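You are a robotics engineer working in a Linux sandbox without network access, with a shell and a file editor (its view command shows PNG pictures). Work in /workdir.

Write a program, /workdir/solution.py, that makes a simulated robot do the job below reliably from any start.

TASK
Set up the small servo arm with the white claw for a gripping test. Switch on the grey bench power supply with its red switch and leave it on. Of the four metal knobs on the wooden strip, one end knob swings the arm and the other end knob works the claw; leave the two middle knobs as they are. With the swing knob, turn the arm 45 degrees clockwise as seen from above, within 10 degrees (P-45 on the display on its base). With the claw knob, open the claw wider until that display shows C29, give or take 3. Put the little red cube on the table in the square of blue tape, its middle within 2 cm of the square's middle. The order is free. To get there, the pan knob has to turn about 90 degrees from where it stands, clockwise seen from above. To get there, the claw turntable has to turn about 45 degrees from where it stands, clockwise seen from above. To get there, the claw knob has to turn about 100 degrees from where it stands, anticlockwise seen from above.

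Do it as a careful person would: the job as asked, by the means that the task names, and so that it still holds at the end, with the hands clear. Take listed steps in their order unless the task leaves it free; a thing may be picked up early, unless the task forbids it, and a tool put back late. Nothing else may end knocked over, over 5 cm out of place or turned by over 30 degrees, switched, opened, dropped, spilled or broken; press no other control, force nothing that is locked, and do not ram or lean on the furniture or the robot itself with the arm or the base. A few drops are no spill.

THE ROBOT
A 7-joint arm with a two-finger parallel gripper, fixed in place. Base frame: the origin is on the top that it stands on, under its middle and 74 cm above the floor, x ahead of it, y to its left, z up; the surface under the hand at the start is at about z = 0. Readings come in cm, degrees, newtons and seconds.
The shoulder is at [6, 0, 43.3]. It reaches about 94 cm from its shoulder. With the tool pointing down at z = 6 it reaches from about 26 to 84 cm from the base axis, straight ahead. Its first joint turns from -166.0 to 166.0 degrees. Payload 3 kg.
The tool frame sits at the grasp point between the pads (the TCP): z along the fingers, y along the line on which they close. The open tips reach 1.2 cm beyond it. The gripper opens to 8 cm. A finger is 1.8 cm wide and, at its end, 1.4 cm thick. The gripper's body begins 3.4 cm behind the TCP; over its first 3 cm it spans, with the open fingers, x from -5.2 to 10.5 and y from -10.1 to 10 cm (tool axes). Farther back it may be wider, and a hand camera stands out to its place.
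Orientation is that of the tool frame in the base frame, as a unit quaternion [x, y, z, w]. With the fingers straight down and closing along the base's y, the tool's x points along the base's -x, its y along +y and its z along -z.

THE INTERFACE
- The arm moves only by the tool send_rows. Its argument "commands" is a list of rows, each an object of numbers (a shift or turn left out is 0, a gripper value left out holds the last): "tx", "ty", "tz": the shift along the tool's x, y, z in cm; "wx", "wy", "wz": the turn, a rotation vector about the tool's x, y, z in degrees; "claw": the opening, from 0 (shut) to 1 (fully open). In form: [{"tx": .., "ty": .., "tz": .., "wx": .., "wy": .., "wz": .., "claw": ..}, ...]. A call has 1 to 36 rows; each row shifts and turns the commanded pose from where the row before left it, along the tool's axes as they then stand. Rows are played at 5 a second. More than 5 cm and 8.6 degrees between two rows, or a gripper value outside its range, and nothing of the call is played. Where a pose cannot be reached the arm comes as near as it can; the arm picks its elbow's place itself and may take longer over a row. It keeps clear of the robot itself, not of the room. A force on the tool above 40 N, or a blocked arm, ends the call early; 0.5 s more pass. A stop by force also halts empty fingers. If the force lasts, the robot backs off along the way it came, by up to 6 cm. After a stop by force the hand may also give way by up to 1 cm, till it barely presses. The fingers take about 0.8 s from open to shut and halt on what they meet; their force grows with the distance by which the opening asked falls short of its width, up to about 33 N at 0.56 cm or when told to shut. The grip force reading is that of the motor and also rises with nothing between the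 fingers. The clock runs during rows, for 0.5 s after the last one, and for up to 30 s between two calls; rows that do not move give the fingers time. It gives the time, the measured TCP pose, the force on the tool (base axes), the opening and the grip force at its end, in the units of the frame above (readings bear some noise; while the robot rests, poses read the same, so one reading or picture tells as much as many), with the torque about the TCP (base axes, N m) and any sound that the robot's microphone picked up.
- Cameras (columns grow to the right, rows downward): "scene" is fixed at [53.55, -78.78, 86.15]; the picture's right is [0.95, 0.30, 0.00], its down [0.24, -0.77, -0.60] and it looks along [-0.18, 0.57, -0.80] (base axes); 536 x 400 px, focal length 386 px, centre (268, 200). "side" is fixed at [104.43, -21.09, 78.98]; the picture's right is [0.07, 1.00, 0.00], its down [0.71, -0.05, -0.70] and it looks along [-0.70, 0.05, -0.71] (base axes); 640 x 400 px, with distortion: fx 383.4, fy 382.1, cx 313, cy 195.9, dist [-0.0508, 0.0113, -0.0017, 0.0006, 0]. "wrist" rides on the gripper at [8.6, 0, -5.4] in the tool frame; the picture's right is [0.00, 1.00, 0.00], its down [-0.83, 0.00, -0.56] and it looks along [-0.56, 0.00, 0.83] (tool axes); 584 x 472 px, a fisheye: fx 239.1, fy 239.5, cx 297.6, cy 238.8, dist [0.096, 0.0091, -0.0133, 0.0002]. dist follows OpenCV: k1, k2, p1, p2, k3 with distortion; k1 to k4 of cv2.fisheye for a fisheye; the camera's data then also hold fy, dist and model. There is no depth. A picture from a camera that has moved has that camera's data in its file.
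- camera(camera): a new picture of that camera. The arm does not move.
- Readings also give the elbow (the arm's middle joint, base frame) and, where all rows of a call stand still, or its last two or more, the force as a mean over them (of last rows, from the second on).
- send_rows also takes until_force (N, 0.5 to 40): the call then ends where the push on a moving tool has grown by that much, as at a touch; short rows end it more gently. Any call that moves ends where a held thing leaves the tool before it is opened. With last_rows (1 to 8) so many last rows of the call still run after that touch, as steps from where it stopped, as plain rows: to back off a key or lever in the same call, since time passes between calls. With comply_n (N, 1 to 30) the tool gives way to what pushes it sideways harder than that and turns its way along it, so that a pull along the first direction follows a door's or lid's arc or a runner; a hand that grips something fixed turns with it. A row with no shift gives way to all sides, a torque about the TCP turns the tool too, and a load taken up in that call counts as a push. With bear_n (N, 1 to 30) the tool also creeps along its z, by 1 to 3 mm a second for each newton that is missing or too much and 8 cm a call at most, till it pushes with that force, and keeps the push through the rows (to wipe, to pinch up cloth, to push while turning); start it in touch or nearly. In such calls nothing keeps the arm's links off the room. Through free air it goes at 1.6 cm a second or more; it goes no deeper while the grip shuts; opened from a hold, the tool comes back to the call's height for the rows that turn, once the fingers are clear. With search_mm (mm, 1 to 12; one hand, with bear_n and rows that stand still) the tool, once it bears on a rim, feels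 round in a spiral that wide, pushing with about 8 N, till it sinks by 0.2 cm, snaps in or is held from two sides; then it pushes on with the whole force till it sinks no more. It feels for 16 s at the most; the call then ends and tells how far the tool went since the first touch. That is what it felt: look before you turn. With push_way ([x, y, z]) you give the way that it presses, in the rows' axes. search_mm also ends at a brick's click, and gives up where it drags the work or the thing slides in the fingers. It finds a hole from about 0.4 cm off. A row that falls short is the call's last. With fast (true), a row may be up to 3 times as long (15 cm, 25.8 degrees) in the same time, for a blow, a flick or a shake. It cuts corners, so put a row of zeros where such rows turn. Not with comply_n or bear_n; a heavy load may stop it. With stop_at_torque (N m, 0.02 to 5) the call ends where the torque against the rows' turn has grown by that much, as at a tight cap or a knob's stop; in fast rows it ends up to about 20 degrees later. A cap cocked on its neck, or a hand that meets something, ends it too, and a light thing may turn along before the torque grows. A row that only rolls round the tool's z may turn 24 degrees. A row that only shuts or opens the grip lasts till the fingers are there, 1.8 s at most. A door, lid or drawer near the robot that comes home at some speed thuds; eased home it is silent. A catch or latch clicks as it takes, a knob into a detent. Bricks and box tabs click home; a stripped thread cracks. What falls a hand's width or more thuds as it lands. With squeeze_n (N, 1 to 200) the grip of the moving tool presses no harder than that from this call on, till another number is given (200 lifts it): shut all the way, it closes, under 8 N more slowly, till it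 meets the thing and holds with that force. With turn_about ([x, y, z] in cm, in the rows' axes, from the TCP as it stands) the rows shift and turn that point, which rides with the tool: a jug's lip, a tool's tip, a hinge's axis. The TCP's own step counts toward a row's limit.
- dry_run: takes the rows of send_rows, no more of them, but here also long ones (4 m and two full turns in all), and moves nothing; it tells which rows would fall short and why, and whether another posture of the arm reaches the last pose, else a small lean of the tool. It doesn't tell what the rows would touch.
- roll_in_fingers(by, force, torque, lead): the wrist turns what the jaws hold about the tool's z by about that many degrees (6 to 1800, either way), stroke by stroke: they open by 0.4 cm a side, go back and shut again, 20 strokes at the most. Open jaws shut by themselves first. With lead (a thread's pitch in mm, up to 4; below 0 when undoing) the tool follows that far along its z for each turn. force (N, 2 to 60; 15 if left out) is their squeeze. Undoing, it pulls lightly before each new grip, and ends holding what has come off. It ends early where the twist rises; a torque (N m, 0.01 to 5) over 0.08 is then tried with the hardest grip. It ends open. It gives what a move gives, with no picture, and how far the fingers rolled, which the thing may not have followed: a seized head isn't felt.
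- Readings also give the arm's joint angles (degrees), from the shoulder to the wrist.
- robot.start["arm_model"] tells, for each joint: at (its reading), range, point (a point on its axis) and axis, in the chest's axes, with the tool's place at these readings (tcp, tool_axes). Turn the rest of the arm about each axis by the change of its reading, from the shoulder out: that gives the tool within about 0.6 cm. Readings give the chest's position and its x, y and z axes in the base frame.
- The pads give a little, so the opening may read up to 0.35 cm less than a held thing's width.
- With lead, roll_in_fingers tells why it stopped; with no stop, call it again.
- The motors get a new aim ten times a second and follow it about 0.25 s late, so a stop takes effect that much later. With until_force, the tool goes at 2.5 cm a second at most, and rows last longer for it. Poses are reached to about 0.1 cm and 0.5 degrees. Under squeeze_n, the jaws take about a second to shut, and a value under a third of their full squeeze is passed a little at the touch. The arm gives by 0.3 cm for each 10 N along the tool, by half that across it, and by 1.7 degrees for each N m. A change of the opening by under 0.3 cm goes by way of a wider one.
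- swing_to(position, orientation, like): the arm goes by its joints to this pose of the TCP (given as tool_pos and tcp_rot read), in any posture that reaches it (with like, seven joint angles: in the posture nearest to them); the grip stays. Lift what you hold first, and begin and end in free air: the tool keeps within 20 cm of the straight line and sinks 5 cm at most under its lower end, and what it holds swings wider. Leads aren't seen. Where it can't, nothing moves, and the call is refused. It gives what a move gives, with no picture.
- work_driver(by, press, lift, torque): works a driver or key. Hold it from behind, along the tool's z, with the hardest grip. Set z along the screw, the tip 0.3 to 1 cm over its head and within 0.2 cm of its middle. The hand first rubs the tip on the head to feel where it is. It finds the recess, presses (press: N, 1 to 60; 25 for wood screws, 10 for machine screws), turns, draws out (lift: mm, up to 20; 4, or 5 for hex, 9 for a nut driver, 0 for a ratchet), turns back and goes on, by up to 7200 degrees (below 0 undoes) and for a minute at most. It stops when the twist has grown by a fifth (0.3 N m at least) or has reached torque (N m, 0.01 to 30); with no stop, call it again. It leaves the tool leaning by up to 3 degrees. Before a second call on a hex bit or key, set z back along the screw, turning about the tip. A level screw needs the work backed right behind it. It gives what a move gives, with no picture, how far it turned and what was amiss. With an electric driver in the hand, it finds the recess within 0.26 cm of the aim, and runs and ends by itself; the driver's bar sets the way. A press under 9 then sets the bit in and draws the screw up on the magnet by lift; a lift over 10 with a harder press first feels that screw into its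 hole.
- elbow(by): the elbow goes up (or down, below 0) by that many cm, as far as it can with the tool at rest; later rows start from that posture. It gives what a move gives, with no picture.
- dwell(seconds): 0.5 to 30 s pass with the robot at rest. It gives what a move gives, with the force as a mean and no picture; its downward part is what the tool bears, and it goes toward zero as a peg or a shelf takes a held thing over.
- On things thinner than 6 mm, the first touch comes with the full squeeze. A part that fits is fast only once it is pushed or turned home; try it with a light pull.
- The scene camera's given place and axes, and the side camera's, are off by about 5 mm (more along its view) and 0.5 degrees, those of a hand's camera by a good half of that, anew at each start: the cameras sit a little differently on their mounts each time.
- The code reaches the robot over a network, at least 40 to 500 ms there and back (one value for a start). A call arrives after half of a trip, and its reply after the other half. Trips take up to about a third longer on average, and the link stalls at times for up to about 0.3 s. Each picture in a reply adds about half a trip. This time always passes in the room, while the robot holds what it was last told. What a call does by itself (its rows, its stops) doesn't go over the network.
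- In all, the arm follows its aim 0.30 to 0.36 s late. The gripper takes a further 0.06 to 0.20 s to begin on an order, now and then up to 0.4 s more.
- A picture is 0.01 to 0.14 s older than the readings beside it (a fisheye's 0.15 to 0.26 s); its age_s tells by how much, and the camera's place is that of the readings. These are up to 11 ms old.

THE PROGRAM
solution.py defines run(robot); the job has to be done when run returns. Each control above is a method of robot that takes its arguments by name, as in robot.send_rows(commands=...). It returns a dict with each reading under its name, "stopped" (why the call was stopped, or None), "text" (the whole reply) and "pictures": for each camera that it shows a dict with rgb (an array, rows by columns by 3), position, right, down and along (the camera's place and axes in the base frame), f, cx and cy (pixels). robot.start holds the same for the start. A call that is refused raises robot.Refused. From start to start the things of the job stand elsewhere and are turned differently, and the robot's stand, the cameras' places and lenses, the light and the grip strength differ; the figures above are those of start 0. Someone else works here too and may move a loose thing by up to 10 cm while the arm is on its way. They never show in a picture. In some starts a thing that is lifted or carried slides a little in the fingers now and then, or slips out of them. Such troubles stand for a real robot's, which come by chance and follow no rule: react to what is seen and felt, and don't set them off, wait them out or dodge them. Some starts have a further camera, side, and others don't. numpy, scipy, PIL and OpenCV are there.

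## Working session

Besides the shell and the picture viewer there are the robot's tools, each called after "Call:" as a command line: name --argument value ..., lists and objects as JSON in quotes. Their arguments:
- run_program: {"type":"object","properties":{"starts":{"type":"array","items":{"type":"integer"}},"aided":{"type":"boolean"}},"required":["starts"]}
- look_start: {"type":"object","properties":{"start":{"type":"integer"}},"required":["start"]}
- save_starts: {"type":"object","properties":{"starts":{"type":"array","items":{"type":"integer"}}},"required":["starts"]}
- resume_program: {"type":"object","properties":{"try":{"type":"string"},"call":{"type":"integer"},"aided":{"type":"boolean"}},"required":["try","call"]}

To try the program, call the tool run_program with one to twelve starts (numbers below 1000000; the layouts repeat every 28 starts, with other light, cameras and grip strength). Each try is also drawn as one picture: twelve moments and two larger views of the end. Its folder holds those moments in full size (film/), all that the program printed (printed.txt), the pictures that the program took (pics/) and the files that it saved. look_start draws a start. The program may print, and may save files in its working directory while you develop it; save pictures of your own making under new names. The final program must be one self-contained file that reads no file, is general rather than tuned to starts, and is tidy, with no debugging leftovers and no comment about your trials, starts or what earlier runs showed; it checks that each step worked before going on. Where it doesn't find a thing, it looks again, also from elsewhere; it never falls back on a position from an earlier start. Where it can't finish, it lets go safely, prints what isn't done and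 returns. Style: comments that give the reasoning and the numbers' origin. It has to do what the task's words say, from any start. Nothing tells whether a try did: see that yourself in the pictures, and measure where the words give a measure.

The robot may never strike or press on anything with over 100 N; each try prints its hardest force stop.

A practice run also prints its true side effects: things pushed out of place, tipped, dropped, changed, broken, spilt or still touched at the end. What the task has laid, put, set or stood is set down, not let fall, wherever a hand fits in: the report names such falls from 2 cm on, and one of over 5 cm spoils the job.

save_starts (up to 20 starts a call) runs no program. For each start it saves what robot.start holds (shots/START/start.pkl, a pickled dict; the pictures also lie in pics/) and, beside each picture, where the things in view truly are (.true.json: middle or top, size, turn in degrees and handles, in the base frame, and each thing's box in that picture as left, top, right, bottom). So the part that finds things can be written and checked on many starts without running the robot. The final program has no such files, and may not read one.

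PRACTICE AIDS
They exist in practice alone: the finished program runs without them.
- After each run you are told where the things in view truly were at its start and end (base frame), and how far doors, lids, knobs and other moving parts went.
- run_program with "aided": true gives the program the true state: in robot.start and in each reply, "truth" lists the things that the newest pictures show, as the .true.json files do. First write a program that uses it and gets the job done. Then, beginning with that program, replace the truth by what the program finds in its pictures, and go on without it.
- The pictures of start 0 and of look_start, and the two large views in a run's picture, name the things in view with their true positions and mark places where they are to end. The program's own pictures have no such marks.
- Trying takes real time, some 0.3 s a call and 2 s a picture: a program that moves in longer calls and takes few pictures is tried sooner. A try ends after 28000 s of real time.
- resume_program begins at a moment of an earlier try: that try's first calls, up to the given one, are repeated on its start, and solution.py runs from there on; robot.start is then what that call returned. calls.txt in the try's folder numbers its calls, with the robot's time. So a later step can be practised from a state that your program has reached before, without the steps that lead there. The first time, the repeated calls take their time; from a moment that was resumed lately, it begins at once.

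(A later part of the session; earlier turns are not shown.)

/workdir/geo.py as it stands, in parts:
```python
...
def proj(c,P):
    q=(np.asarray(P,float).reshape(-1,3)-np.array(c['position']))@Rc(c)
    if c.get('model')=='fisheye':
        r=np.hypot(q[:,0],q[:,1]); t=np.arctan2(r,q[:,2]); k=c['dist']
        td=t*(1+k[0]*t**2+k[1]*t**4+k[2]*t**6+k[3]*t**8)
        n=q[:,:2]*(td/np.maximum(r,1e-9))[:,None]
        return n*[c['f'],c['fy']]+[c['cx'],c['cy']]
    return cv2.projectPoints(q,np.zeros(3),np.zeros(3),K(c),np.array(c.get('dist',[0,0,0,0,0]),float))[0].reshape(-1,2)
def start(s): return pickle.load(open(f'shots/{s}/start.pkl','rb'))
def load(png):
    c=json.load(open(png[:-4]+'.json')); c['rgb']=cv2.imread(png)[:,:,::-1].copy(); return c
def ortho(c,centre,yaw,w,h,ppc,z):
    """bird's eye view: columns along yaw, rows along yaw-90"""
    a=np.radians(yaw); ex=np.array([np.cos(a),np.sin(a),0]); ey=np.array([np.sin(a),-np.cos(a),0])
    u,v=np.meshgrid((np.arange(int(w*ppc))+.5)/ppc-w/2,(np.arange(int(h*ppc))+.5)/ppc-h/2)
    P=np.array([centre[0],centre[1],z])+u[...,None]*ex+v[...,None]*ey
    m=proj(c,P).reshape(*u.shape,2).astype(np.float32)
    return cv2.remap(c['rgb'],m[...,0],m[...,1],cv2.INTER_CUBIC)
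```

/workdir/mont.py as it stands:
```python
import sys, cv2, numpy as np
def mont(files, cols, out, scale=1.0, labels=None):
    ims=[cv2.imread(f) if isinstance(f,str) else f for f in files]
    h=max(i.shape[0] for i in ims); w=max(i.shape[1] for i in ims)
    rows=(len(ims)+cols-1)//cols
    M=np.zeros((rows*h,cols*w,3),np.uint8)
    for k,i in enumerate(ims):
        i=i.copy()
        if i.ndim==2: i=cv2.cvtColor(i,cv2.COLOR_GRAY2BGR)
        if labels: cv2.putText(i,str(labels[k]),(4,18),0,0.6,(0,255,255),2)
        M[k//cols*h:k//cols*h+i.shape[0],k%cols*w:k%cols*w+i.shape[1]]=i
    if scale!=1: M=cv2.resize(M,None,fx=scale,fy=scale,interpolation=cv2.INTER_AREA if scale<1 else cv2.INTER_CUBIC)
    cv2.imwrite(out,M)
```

Call:
resume_program --try "004_start1" --call 53 --aided true

```text
start 1: the program ran to its end; ended at 101 s after 40 calls; force stops 0; side effects: none; picture: runs/005_start1/film.png
truly, at the start (base frame, cm): power switch middle [76.8, 1.2, 8.1], turned to -12.0 degrees (shut -12.0, open 12.0); pan knob middle [8.1, -42.6, 2.9], turned to 0.0 degrees (shut -150.0, open 150.0); claw turntable middle [46.5, -30.9, 7.5], turned to -0.0 degrees (shut -75.0, open 75.0); claw knob middle [15.6, -36.7, 2.9], turned to 0.0 degrees (shut -150.0, open 150.0); test cube middle [57.9, -27.1, 0.8], turned 159.0 degrees; taped square top [61.8, -30.5, 0.0], turned 0.0 degrees; claw boom middle [51.2, -31.4, 8.6], turned to -0.0 degrees (shut -25.0, open 50.0); servo lead rig plug middle [41.3, -28.4, 2.2], turned 0.0 degrees; servo claw rig middle [46.5, -30.5, 2.5], turned 0.0 degrees; servo lead middle [19.8, -25.7, 2.0]; tilt knob middle [13.1, -38.7, 2.9], turned to -50.0 degrees (shut -150.0, open 150.0); crocodile clip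 middle [11.2, -29.2, 5.3], turned -52.0 degrees; claw wrist middle [56.5, -31.1, 7.5], turned to 0.0 degrees (shut -75.0, open 75.0); roll knob middle [10.6, -40.6, 2.9], turned to -0.0 degrees (shut -150.0, open 150.0); knob board middle [11.3, -37.8, 2.0], turned 38.0 degrees; tilt wire middle [7.0, -30.1, 6.1]
truly, at the end (base frame, cm): power switch middle [76.8, 1.2, 8.1], turned to 11.9 degrees (shut -12.0, open 12.0); claw turntable middle [46.2, -30.8, 7.5], turned to -44.4 degrees (shut -75.0, open 75.0); test cube middle [57.9, -27.1, 0.8], turned 159.0 degrees; taped square top [61.8, -30.5, 0.0], turned 0.0 degrees; claw thumb middle [58.0, -38.2, 8.8], turned to 28.6 degrees (shut 0.0, open 35.0); claw wrist middle [53.2, -37.9, 7.5], turned to 0.0 degrees (shut -75.0, open 75.0); claw finger middle [54.4, -41.9, 8.8], turned to 28.6 degrees (shut 0.0, open 35.0); claw boom middle [49.2, -34.4, 8.6], turned to -0.0 degrees (shut -25.0, open 50.0); servo claw rig middle [46.5, -30.5, 2.5], turned 0.0 degrees; servo lead rig plug middle [41.3, -28.4, 2.2], turned 0.0 degrees; green test lead middle [46.0, -16.9, 2.3]; small bolt middle [79.3, -23.3, 0.7], turned 160.0 degrees; small bolt middle [79.9, -21.9, 0.7], turned -160.0 degrees; white test lead middle [48.9, -12.1, 2.2]; small bolt middle [81.5, -23.9, 0.7], turned 8.0 degrees; small bolt middle [79.6, -20.7, 0.7], turned 24.0 degrees
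truly, parts that move: power switch turns from -12 (shut) to 12 (open) degrees: -12 at the start, -12 to 11.9 on the way, 11.9 at the end; pan knob turns from -150 (shut) to 150 (open) degrees: 0 at the start, -91.1 to 0 on the way, -91 at the end; claw turntable turns from -75 (shut) to 75 (open) degrees: -0 at the start, -44.4 to -0 on the way, -44.4 at the end; claw knob turns from -150 (shut) to 150 (open) degrees: 0 at the start, -3.7 to 93.6 on the way, 93.6 at the end; claw boom turns from -25 (shut) to 50 (open) degrees: -0 at the start, -0 to -0 on the way, -0 at the end; tilt knob turns from -150 (shut) to 150 (open) degrees: -50 at the start, -50 to -50 on the way, -50 at the end; claw wrist turns from -75 (shut) to 75 (open) degrees: 0 at the start, 0 to 0 on the way, 0 at the end; roll knob turns from -150 (shut) to 150 (open) degrees: -0 at the start, -0 to -0 on the way, -0 at the end
 0.14] [-66.7, 26.0, 11.0, 125.2, -9.3, 29.6, 56.3] [-0.1, -0.5, -0.7] [0.01, -0.01, 0.03] 7.94 0.1 None None
go [ 42.98 -45.81   7.64] 89.6 [42.7, -45.44, 7.67] [-102.26   -8.33   34.4 ] [-77.1, 55.6, 22.1, 93.5, 6.8, 59.4, 40.0] [-0.4, 0.3, 0.5] [0.01, 0.01, -0.04] 7.94 0.1 None None
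dwell 90.7 [42.69, -45.44, 7.68] [-102.31   -8.41   34.28] [-77.2, 55.5, 22.1, 93.7, 6.9, 59.2, 40.0] [-0.1, -0.1, 0.2] [-0.01, 0.0, -0.03] 7.94 0.1 None None
    {'power switch': 11.9, 'claw turntable': -44.4, 'claw knob': 93.6, 'claw thumb': 28.6, 'tilt knob': -50.0, 'knob board': ([11.4, -37.7, 2.0], 39.0)}
    {'power switch': 11.9, 'claw turntable': -44.4, 'claw knob': 93.6, 'claw thumb': 28.6, 'tilt knob': -50.0, 'knob board': ([11.4, -37.7, 2.0], 39.0)}
    {'power switch': 11.9, 'claw turntable': -44.4, 'claw knob': 93.6, 'claw thumb': 28.6, 'tilt knob': -50.0, 'knob board': ([11.4, -37.7, 2.0], 39.0)}
go [ 42.98 -45.81   3.64] 92.0 [42.64, -45.29, 3.51] [-102.21   -8.48   34.38] [-75.8, 60.8, 20.7, 90.5, 6.6, 57.1, 38.9] [-0.1, 0.5, -0.4] [-0.02, 0.03, 0.01] 7.94 0.1 None None
dwell 93.1 [42.63, -45.28, 3.52] [-102.31   -8.41   34.28] [-75.8, 60.8, 20.7, 90.6, 6.6, 57.0, 38.9] [-0.1, 0.1, -0.3] [0.03, 0.01, 0.02] 7.94 0.2 None None
    {'power switch': 11.9, 'claw turntable': -44.4, 'claw thumb': 28.6, 'knob board': ([11.4, -37.7, 2.0], 39.0)}
    {'power switch': 11.9, 'claw turntable': -44.4, 'claw thumb': 28.6, 'knob board': ([11.4, -37.7, 2.0], 39.0)}
go [ 42.98 -45.81  15.64] 94.6 [42.71, -45.5, 15.56] [-102.3    -8.48   34.2 ] [-79.1, 45.9, 24.2, 97.7, 8.6, 64.3, 41.6] [-0.3, 0.6, -0.1] [0.0, 0.0, -0.02] 7.94 0.1 None None
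go [ 55.12 -41.4   19.98] 96.6 [55.1, -40.98, 20.02] [-61.66   9.98  17.63] [-62.5, 46.8, 26.7, 86.6, -13.2, 70.2, 26.6] [-0.2, 0.0, 0.6] [-0.01, -0.03, -0.02] 7.94 0.0 None None
dwell 97.6 [55.1, -40.98, 20.05] [-61.23   9.94  17.53] [-62.5, 46.8, 26.7, 86.5, -13.3, 70.2, 26.2] [-0.3, 0.7, -0.3] [0.03, -0.01, -0.01] 7.94 0.0 None None
    {'power switch': 11.9, 'pan knob': -91.0, 'claw turntable': -44.4, 'claw knob': 93.6, 'claw thumb': 28.6}
go [ 60.23 -34.    19.98] 100.1 [60.18, -33.68, 20.13] [ 0.3  20.04  0.3 ] [-54.0, 47.2, 31.6, 87.7, -33.1, 73.1, -11.7] [0.9, 0.1, -0.1] [0.02, -0.02, 0.01] 7.94 0.1 None None
dwell 101.2 [60.17, -33.72, 20.11] [ 0.18 20.15  0.32] [-54.0, 47.2, 31.5, 87.6, -33.1, 73.1, -11.6] [0.4, -0.2, -0.6] [0.03, 0.0, 0.01] 7.94 0.2 None None
    {'power switch': 11.9, 'claw turntable': -44.4, 'claw thumb': 28.6}
```

```bash
cd /workdir; head -20 runs/005_start1/printed.txt | cut -c1-200; python3 -c "
from mont import *
from geo import *
L=lambda n:pickle.load(open(f'runs/005_start1/{n}.pkl','rb'))
n=['d0','d1','d2','r0','r1'];ims=[L(k)['rgb'][:,:,::-1] for k in n]
o=[ortho(L(k),(46.5,-34.3),0,11.6,3.1,50,1.0)[:,:,::-1] for k in n[:3]]
ims.append(np.vstack(o))
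mont(ims,3,'v/a.png',1,n+[''])
ims=[cv2.resize(L(k)['rgb'][y:y+130,x:x+170,::-1],None,fx=4,fy=4,interpolation=cv2.INTER_CUBIC) for k,x,y in [('k2t',130,170),('k3t',130,170)]]
mont(ims,2,'v/b.png')
"
```

```text
start 51.0 [8.15, -42.94, 11.82] [38.03 -0.04 -0.11] [-124.7, 28.0, 28.1, 144.0, -50.5, 16.6, -88.1] [-0.4, -0.7, 0.4] [-0.02, -0.02, 0.03] 1.62 0.1 None None
go [ 15.6 -36.7  12. ] 55.4 [15.52, -36.48, 12.09] [178.28   0.12  -0.11] [-137.9, 32.6, 47.4, 149.8, -75.1, 24.4, -200.1] [-0.1, -0.5, 0.2] [-0.04, 0.02, 0.02] 1.62 0.0 None None
go [ 15.6 -36.7   7. ] 56.5 [15.57, -36.69, 6.93] [178.05   0.11   0.  ] [-129.8, 41.6, 37.6, 143.6, -87.1, 24.0, -191.1] [-0.4, 0.6, 0.5] [0.0, 0.0, -0.02] 1.62 0.1 None None
go [ 15.6 -36.7   7. ] 59.8 [15.51, -36.48, 7.09] [78.23  0.14  0.18] [-128.0, 40.2, 36.0, 144.0, -85.9, 22.6, -91.5] [-0.1, 0.1, 0.7] [-0.03, 0.01, -0.03] 1.62 0.1 None None
go [ 15.5 -36.8   4.1] 61.8 [15.43, -36.54, 4.12] [78.39  0.14  0.18] [-124.8, 45.4, 32.1, 140.3, -92.1, 22.4, -87.2] [0.6, 0.8, -0.2] [0.0, 0.0, -0.02] 1.62 0.1 None None
dwell 62.8 [15.43, -36.54, 4.13] [78.39  0.14  0.18] [-124.8, 45.4, 32.1, 140.3, -92.1, 22.4, -87.2] [0.2, -0.1, -0.2] [0.01, -0.02, 0.03] 1.62 0.1 None None
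    {'power switch': 11.9, 'pan knob': -91.0, 'claw turntable': -44.4, 'claw knob': 0.0, 'tilt knob': -50.0, 'knob board': ([11.2, -37.9, 2.0], 38.0), 'roll knob': 0.0}
go [ 15.5 -36.8   4.1] 65.3 [15.45, -36.54, 4.14] [77.91  0.07  0.09] [-124.8, 45.4, 32.1, 140.3, -92.1, 22.3, -86.7] [0.8, 0.1, 0.6] [-0.01, 0.01, 0.0] 0.52 11.6 None None
dwell 66.4 [15.45, -36.54, 4.14] [77.91  0.07  0.09] [-124.8, 45.4, 32.1, 140.3, -92.1, 22.3, -86.7] [-0.3, 0.4, 0.4] [-0.01, 0.0, 0.04] 0.52 11.7 None None
    {'power switch': 11.9, 'pan knob': -91.0, 'claw turntable': -44.4, 'claw knob': -3.7, 'tilt knob': -50.0, 'knob board': ([11.1, -37.8, 2.1], 38.0), 'roll knob': -0.0}
    {'power switch': 11.9, 'pan knob': -91.0, 'claw turntable': -44.4, 'claw knob': -3.7, 'tilt knob': -50.0, 'knob board': ([11.1, -37.8, 2.1], 38.0), 'roll knob': -0.0}
go [ 15.5 -36.8   4.1] 70.0 [15.4, -36.62, 4.13] [178.05  -0.     0.11] [-123.9, 45.0, 31.2, 140.2, -91.7, 21.5, -186.9] [0.1, 0.8, -0.1] [-0.03, 0.01, 0.05] 0.52 11.5 None None
dwell 71.0 [15.39, -36.63, 4.13] [177.94  -0.     0.11] [-123.9, 45.0, 31.2, 140.2, -91.7, 21.5, -186.8] [0.5, -0.5, -0.2] [0.0, -0.05, 0.0] 0.52 11.3 None None
    {'power switch': 11.9, 'pan knob': -91.0, 'claw turntable': -44.4, 'claw knob': 93.6, 'knob board': ([11.4, -37.7, 2.0], 39.0), 'roll knob': -0.0}
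    {'power switch': 11.9, 'pan knob': -91.0, 'claw turntable': -44.4, 'claw knob': 93.6, 'knob board': ([11.4, -37.7, 2.0], 39.0), 'roll knob': -0.0}
go [ 15.5 -36.8   4.1] 73.0 [15.39, -36.63, 4.13] [177.94  -0.     0.11] [-123.9, 45.0, 31.1, 140.2, -91.7, 21.5, -186.8] [0.0, -0.1, 0.3] [-0.01, 0.02, 0.01] 1.64 0.0 None None
go [ 15.5 -36.8  16.1] 74.6 [15.4, -36.65, 16.27] [177.94   0.11   0.12] [-151.0, 28.0, 62.1, 153.3, -64.1, 27.6, -208.5] [0.2, -0.6, -0.6] [0.0, 0.02, 0.0] 1.64 0.0 None None
dwell 75.7 [15.41, -36.68, 16.26] [177.94  -0.     0.11] [-151.0, 28.1, 62.1, 153.3, -64.2, 27.6, -208.4] [0.8, 0.1, 0.0] [0.05, -0.03, 0.0] 1.64 0.1 None None
    {'power switch': 11.9, 'pan knob': -91.0, 'claw turntable': -44.4, 'claw knob': 93.6, 'tilt knob': -50.0, 'roll knob': -0.0, 'knob board': ([11.4, -37.7, 2.0], 39.0)}
go [ 35. -45.  20.] 79.1 [34.87, -44.82, 20.18] [75.3   0.12  0.34] [-106.3, 29.9, 47.2, 128.4, -37.5, 36.8, -106.8] [0.4, 0.7, -0.1] [0.05, 0.0, 0.0] 7.94 0.0 None None
```

View /workdir/v/a.png

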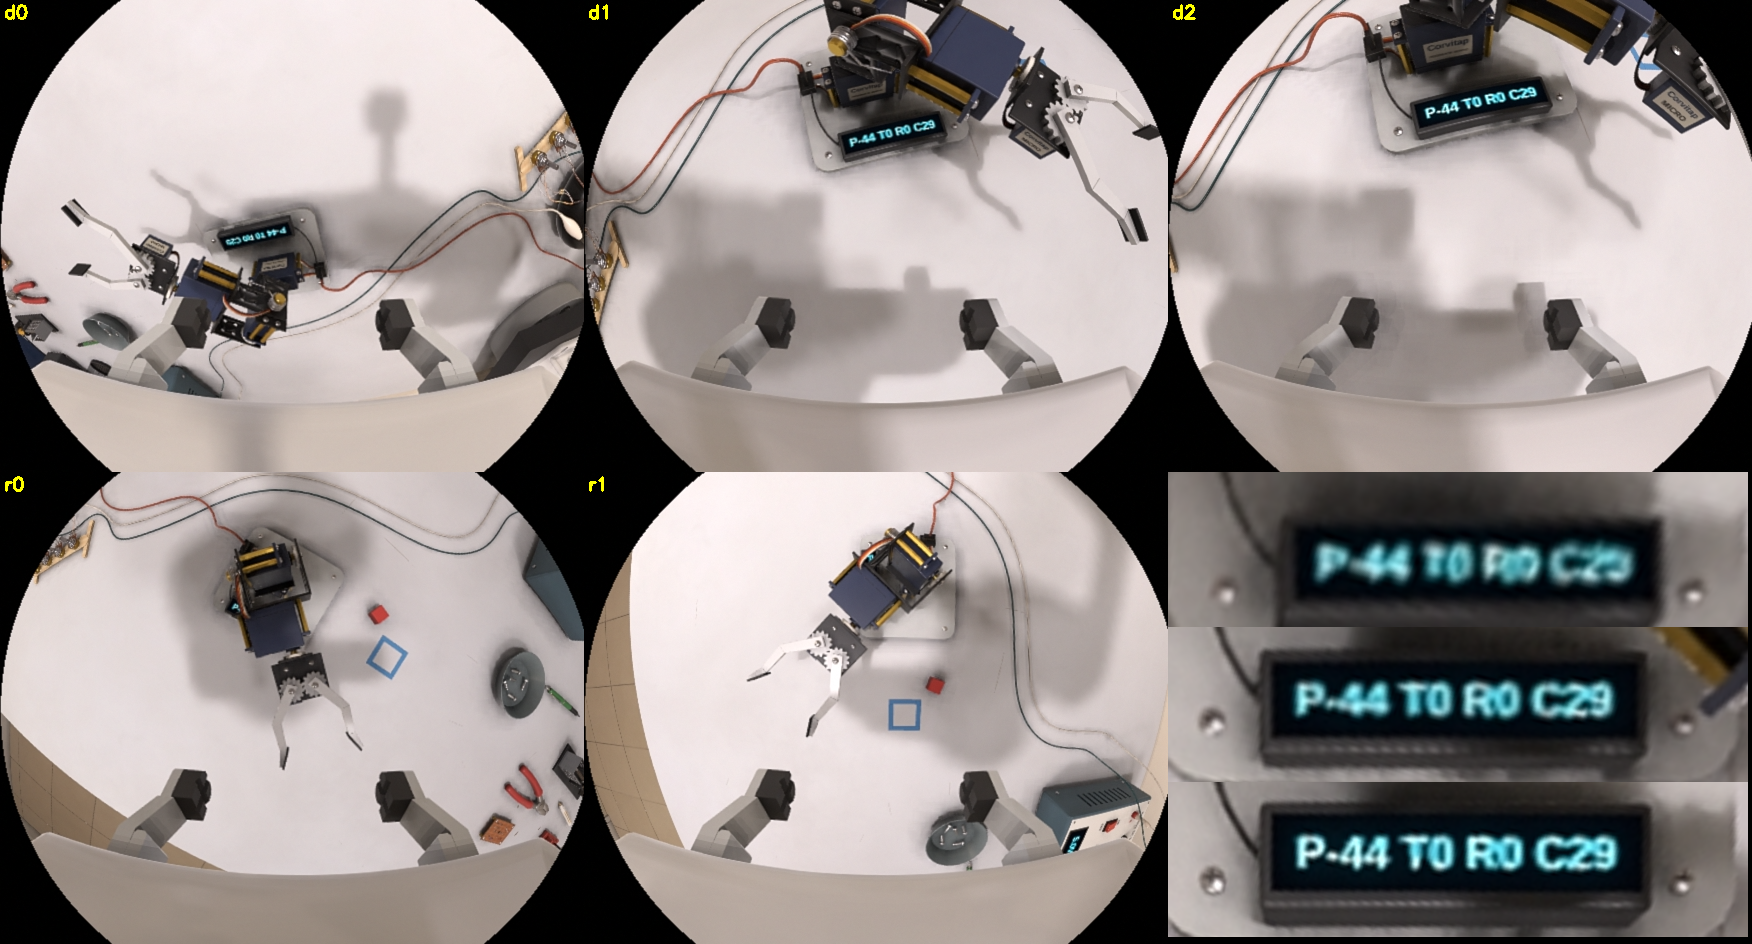

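View /workdir/v/b.png

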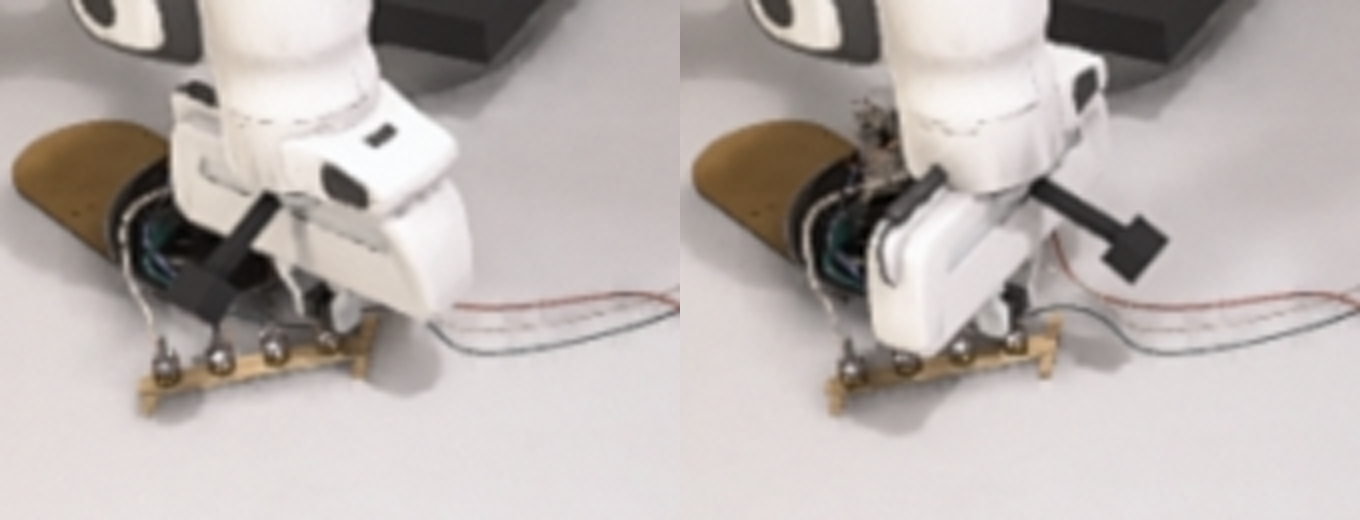

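```bash
cd /workdir; cat > t1.py <<'EOF'
from mont import *
from geo import *
ims=[]
for s in [0,1,7,8,16,27]:
    c=start(s)['pictures']['wrist']; im=c['rgb'][:,:,::-1]
    a=np.hstack([im[280:375,140:235],im[280:375,360:455]])
    ims.append(cv2.resize(a,None,fx=4,fy=4,interpolation=cv2.INTER_CUBIC))
mont(ims,2,'v/a.png',1,[0,1,7,8,16,27])
EOF
python3 t1.py
```

```text
(no output)
```

View /workdir/v/a.png

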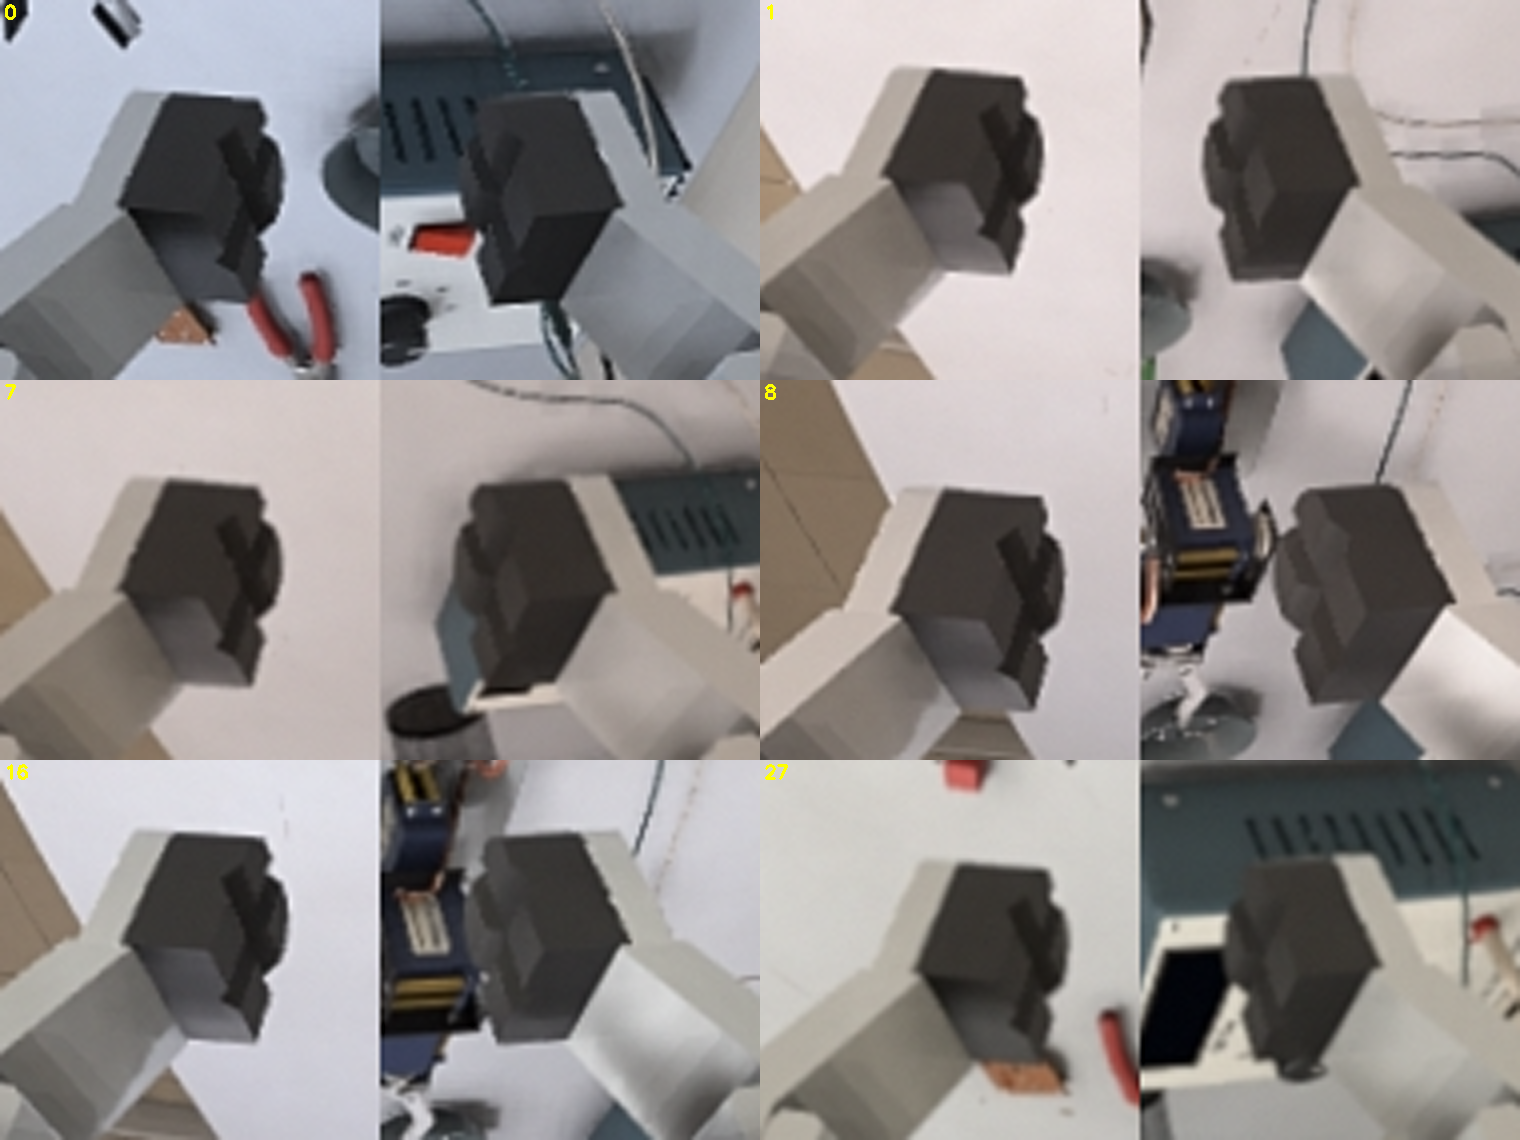

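```bash
cd /workdir; cat > t2.py <<'EOF'
from mont import *
from geo import *
import itertools
from scipy.ndimage import map_coordinates
from scipy.spatial.transform import Rotation as Rot
from scipy.optimize import minimize
MOUNT=np.array([8.62,0,-5.48]); a=np.arcsin(0.5625)
AX=dict(right=[0,1,0],down=[-np.cos(a),0,-np.sin(a)],along=[-np.sin(a),0,np.cos(a)])
def pts(w,g,e=0.07):
    t,z0,z1,h=g; I=[];O=[]
    for s in (1,-1):
        y=w/2+t
        for u in np.linspace(0.15,0.85,6):
            for p,n in [((h,y-0.6*u,z1),(0,0,1.5)),((h,y,z0+(z1-z0)*u),(0,1,0)),((h-2*h*u,y,z0),(0,1,0)),((-h,y-0.6*u,z0),(-2,0,0))]:
                p=np.array(p);n=np.array(n); I.append((p-e*n)*[1,s,1]);O.append((p+e*n)*[1,s,1])
    return np.array(I),np.array(O)
def prep(c):
    c=dict(c); c.update(AX); c['position']=MOUNT
    c['L']=cv2.GaussianBlur(np.log(c['rgb'].astype(np.float32).mean(2)+20),(0,0),0.8); return c
def score(c,w,g,D):
    I,O=pts(w,g); v=[]
    for P in (I,O):
        uv=proj(c,(P[None]-D[:,None]).reshape(-1,3)); v.append(map_coordinates(c['L'],uv[:,::-1].T,order=1).reshape(len(D),-1))
    return np.tanh((v[1]-v[0])/0.6).mean(1)
def fit(c,w,g):
    best=np.zeros(3)
    for n,st in [(9,0.1),(2,0.04),(2,0.02),(2,0.01)]:
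        D=best+np.array(list(itertools.product(range(-n,n+1),repeat=3)))*st
        s=score(c,w,g,D); best=D[s.argmax()]
    return best,s.max()
if __name__=='__main__':
    C=[(prep(start(s)['pictures']['wrist']),start(s)['width']) for s in range(28)]
    g=np.array([1.0,-0.75,1.15,0.9])
    for it in range(4):
        R=[fit(c,w,g) for c,w in C]; D=np.array([r[0] for r in R]); print(g.round(3),D.mean(0).round(3),D.std(0).round(3),np.mean([r[1] for r in R]))
        def f(x): return -np.mean([score(c,w,x[:4],(d+x[4:]*[1,0,1])[None])[0] for (c,w),d in zip(C[:14],D)])
        x=minimize(f,np.r_[g,0,0,0],method='Powell',options=dict(xtol=0.01,ftol=1e-3)).x; g=x[:4].copy(); 
        g[1:3]-=(D.mean(0)[2]+x[6])
    for s,r in enumerate(R): print(s,r[0].round(2),round(r[1],2),end=' | ')
    ims=[]
    for s in [0,1,8,27]:
        c,w=C[s]; d,_=fit(c,w,g); im=cv2.resize(c['rgb'][280:375,140:455,::-1],None,fx=4,fy=4,interpolation=cv2.INTER_CUBIC)
        for P,col in zip(pts(w,g),[(0,255,0),(0,0,255)]):
            for u in proj(c,P-d): cv2.circle(im,tuple(((u-[140,280]+.5)*4).astype(int)),2,col,-1)
        ims.append(np.hstack([im[:,:380],im[:,-380:]]))
    mont(ims,2,'v/a.png')
EOF
python3 t2.py
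```

```text
[ 1.   -0.75  1.15  0.9 ] [ 0.222  0.044 -0.217] [0.251 0.236 0.387] 0.4841276
[ 1.005 -0.504  0.909  0.964] [ 0.216  0.019 -0.109] [0.227 0.232 0.321] 0.7388015
[ 1.004 -0.394  1.005  0.966] [ 0.214  0.019 -0.   ] [0.227 0.232 0.321] 0.73918957
[ 1.004 -0.393  1.003  0.965] [ 0.213  0.018 -0.   ] [0.227 0.233 0.322] 0.73914
0 [ 0.23  0.14 -0.01] 0.71 | 1 [ 0.23  0.26 -0.37] 0.77 | 2 [ 0.17 -0.11  0.13] 0.78 | 3 [ 0.51 -0.07  0.14] 0.7 | 4 [ 0.39  0.16 -0.49] 0.66 | 5 [ 0.36  0.15 -0.05] 0.76 | 6 [ 0.03 -0.18 -0.05] 0.72 | 7 [0.29 0.19 0.01] 0.75 | 8 [-0.16 -0.32  0.47] 0.65 | 9 [ 0.05  0.03 -0.15] 0.72 | 10 [ 0.59  0.12 -0.62] 0.88 | 11 [-0.16  0.1   0.41] 0.86 | 12 [0.42 0.09 0.3 ] 0.84 | 13 [0.07 0.15 0.14] 0.59 | 14 [ 0.33 -0.06 -0.4 ] 0.81 | 15 [-0.3  -0.4   0.35] 0.66 | 16 [ 0.01  0.08 -0.16] 0.8 | 17 [ 0.38 -0.47 -0.53] 0.75 | 18 [ 0.29  0.32 -0.3 ] 0.76 | 19 [ 0.28 -0.31  0.25] 0.69 | 20 [ 0.19 -0.35  0.17] 0.8 | 21 [0.12 0.22 0.09] 0.77 | 22 [-0.02  0.47  0.41] 0.6 | 23 [0.21 0.2  0.26] 0.78 | 24 [0.36 0.2  0.1 ] 0.69 | 25 [ 0.55 -0.23 -0.45] 0.77 | 26 [-0.03  0.17  0.55] 0.78 | 27 [ 0.58 -0.04 -0.21] 0.63 | 
```

View /workdir/v/a.png

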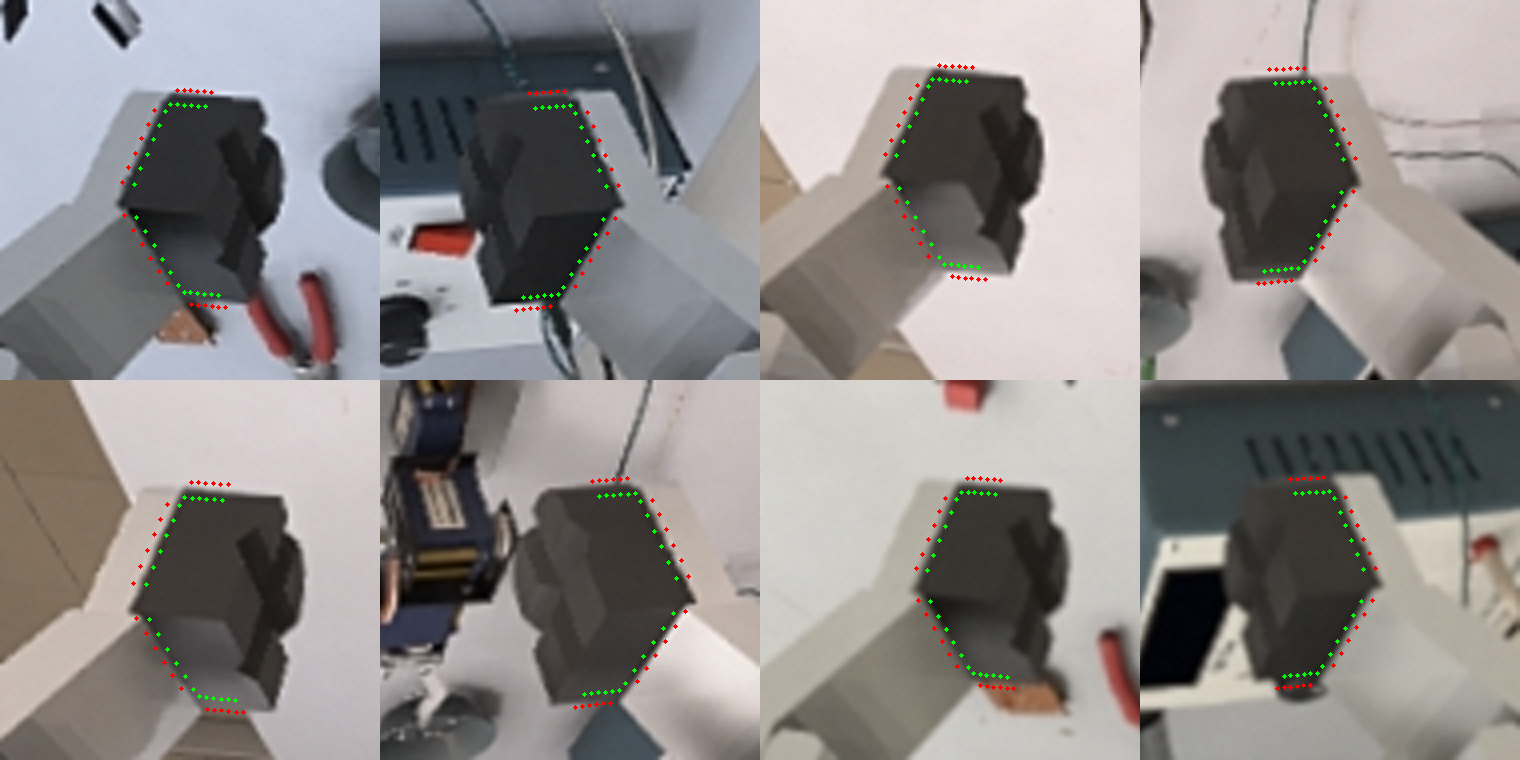

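```bash
cd /workdir; cat > t3.py <<'EOF'
from t2 import *
import glob
names=['003_start1/r0','003_start1/r1','003_start1/r2','003_start1/p0','004_start1/d0','004_start1/d1','005_start1/r0','005_start1/r1']
V=[pickle.load(open(f'runs/{n}.pkl','rb')) for n in names]
for c in V:
    l=np.log(c['rgb'].astype(np.float32)+10); c['B']=cv2.GaussianBlur(np.clip(l[...,2]-l[...,0],-0.1,0.7),(0,0),0.8)
M=np.array([AX['right'],AX['down'],AX['along']]).T
def cal(c,d,r=(0,0,0)):
    c=dict(c); R=Rc(c); T=R@M.T
    c['position']=np.array(c['position'])+T@d; R=T@Rot.from_rotvec(r,degrees=True).as_matrix()@M
    c['right'],c['down'],c['along']=R.T; return c
def ring(h):
    u=np.linspace(-0.85,0.85,9)*h; o=np.ones(9)*h
    return np.c_[np.r_[u,u,o,-o],np.r_[o,-o,u,u],np.zeros(36)]+[61.8,-30.5,0]
def S(c,P): return map_coordinates(c['B'],proj(c,P)[:,::-1].T,order=1)
def f(x,e=0.12):
    s=0
    for c in V:
        k=cal(c,x[:3],x[3:6]); a,b=x[6:]
        s+=(S(k,ring(a+e))-S(k,ring(a-e))+S(k,ring(b-e))-S(k,ring(b+e))).mean()
    return -s/len(V)+0.01*np.sum(x[3:6]**2)
x=np.array([0.1,0.26,-0.3,0,0,0,1.2,1.7])
for i in range(3):
    r=minimize(f,x,method='Nelder-Mead',options=dict(initial_simplex=np.vstack([x,x+np.eye(8)*0.1]),maxfev=1500)); x=r.x; print(x.round(3),r.fun)
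P=[pickle.load(open(f'runs/{n}.pkl','rb')) for n in ['003_start1/k2','003_start1/k4','003_start1/k5','003_start1/k6','004_start1/k0','004_start1/p1','004_start1/p5','005_start1/d1']]
g=np.array([1.004,-0.393,1.003,0.965])
for c in P: print(c['width'],fit(prep(c),c['width'],g))
P=[prep(c) for c in P]
def f2(y): return -np.mean([score(c,c['width'],y[:4],y[None,4:])[0] for c in P])
y=np.r_[g,0.23,0.26,-0.37]
for i in range(3):
    r=minimize(f2,y,method='Nelder-Mead',options=dict(initial_simplex=np.vstack([y,y+np.eye(7)*0.05]),maxfev=1500)); y=r.x; print(y.round(3),r.fun)
EOF
python3 t3.py
```

```text
[-0.058  0.315 -0.416  0.121  0.026  0.039  1.415  1.943] -0.5158267540513596
[-0.058  0.315 -0.416  0.121  0.026  0.039  1.415  1.943] -0.5158267591187133
[-0.058  0.315 -0.416  0.121  0.026  0.039  1.415  1.943] -0.515826815851978
8.0 (array([ 0.24,  0.24, -0.37]), np.float32(0.7722022))
8.0 (array([ 0.25,  0.25, -0.38]), np.float32(0.860441))
1.59 (array([ 0.62,  0.26, -0.73]), np.float32(0.5711798))
0.0 (array([-0.8 , -0.11,  0.23]), np.float32(0.3474199))
1.67 (array([ 0.64,  0.26, -0.74]), np.float32(0.5875214))
8.0 (array([ 0.24,  0.24, -0.38]), np.float32(0.8695385))
0.0 (array([ 0.56,  0.07, -0.6 ]), np.float32(0.4194742))
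7.94 (array([ 0.23,  0.24, -0.37]), np.float32(0.8693383))
[ 0.777 -0.321  0.965  0.947 -0.175  0.228 -0.061] -0.689032256603241
[ 0.777 -0.321  0.966  0.947 -0.175  0.228 -0.061] -0.6890323758125305
[ 0.777 -0.321  0.966  0.947 -0.175  0.228 -0.061] -0.6890323758125305
```

```bash
cd /workdir; cat > t4.py <<'EOF'
import t2
from t2 import *
def pts(w,g,e=0.07):
    t0,t1,z0,z1,h,h2=g; I=[];O=[]
    for s in (1,-1):
        y=w/2
        for u in np.linspace(0.15,0.85,6):
            for p,n in [((h,y+t1-0.5*u,z1),(0,0,1.5)),((h,y+t0+(t1-t0)*u,z0+(z1-z0)*u),(0,1,0)),((h-(h+h2)*u,y+t0,z0),(0,1,0)),((-h2,y+t0-0.5*u,z0),(-2,0,0))]:
                p=np.array(p);n=np.array(n); I.append((p-e*n)*[1,s,1]);O.append((p+e*n)*[1,s,1])
    return np.array(I),np.array(O)
t2.pts=pts
P=[prep(pickle.load(open(f'runs/{n}.pkl','rb'))) for n in ['003_start1/k2','003_start1/k4','003_start1/k5','004_start1/k0','004_start1/p1','005_start1/d1']]
d=np.array([[-0.058,0.26,-0.416]])
def f2(y): return -np.mean([score(c,c['width'],y,d)[0] for c in P])
y=np.array([0.8,0.8,-0.7,0.7,0.9,0.9])
for i in range(3):
    r=minimize(f2,y,method='Nelder-Mead',options=dict(initial_simplex=np.vstack([y,y+np.eye(6)*0.1]),maxfev=1500)); y=r.x; print(y.round(3),r.fun)
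for c in P: print(c['width'],fit(c,c['width'],y))
C=[(prep(start(s)['pictures']['wrist']),start(s)['width']) for s in range(28)]
R=[fit(c,w,y) for c,w in C]; D=np.array([r[0] for r in R]); print(D.mean(0).round(3),D.std(0).round(3),np.mean([r[1] for r in R]),np.min([r[1] for r in R]),np.abs(D).max(0))
EOF
python3 t4.py
```

```text
[ 0.844  0.882 -0.596  0.778  0.89   0.968] -0.732869565486908
[ 0.844  0.882 -0.597  0.778  0.89   0.968] -0.732872724533081
[ 0.844  0.882 -0.596  0.778  0.89   0.968] -0.7328727841377258
8.0 (array([-0.06,  0.23, -0.4 ]), np.float32(0.7762108))
8.0 (array([-0.05,  0.24, -0.41]), np.float32(0.8626564))
1.59 (array([-0.02,  0.24, -0.48]), np.float32(0.5473401))
1.67 (array([ 0.  ,  0.24, -0.5 ]), np.float32(0.57720643))
8.0 (array([-0.06,  0.24, -0.41]), np.float32(0.87215394))
7.94 (array([-0.06,  0.23, -0.41]), np.float32(0.87283367))
[-0.085  0.018 -0.045] [0.221 0.226 0.311] 0.73920333 0.585465 [0.58 0.46 0.65]
```

```bash
cd /workdir; cat > t5.py <<'EOF'
from t2 import *
M=np.array([AX['right'],AX['down'],AX['along']]).T
def cal(c,d=(-0.058,0.25,-0.416)):
    c=dict(c); T=Rc(c)@M.T; c['position']=np.array(c['position'])+T@np.array(d); return c
L=lambda n:cal(pickle.load(open(f'runs/{n}.pkl','rb')))
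def grid(im,w,h,ppc,step=1):
    im=im[:,:,::-1].copy()
    for x in np.arange(-int(w/2),int(w/2)+1,step):
        for y in np.arange(-int(h/2),int(h/2)+1,step):
            cv2.circle(im,(int((x+w/2)*ppc),int((h/2-y)*ppc)),3 if x==0 or y==0 else 1,(255,0,0) if (x%5 or y%5) else (255,0,255),-1)
    return im
if __name__=='__main__':
    ims=[grid(ortho(L('003_start1/'+n),(11.85,-39.68),38.3,16,8,50,z),16,8,50) for z in (0.7,) for n in ['k2','k5','k3','k4']]
    ims+=[grid(ortho(L('003_start1/'+n),(11.85,-39.68),38.3,16,8,50,z),16,8,50) for z in (4.1,) for n in ['k2','k5']]
    mont(ims,2,'v/a.png')
    ims=[grid(ortho(L('004_start1/'+n),(76.8,1.2),0,26,24,25,7.8),26,24,25) for n in ['p1','p5']]
    ims+=[grid(ortho(L('005_start1/'+n),(46.5,-34.3),0,13,6,50,1.4),13,6,50) for n in ['d2']]
    ims[2]=np.vstack([ims[2],grid(ortho(L('004_start1/d0'),(46.5,-34.3),0,13,6,50,1.4),13,6,50)])
    ims+=[grid(ortho(L('005_start1/r0'),(46.5+7.1,-30.5-7),-44.4,26,24,25,9.0),26,24,25)]
    mont(ims,2,'v/b.png')
EOF
python3 t5.py
```

```text
(no output)
```

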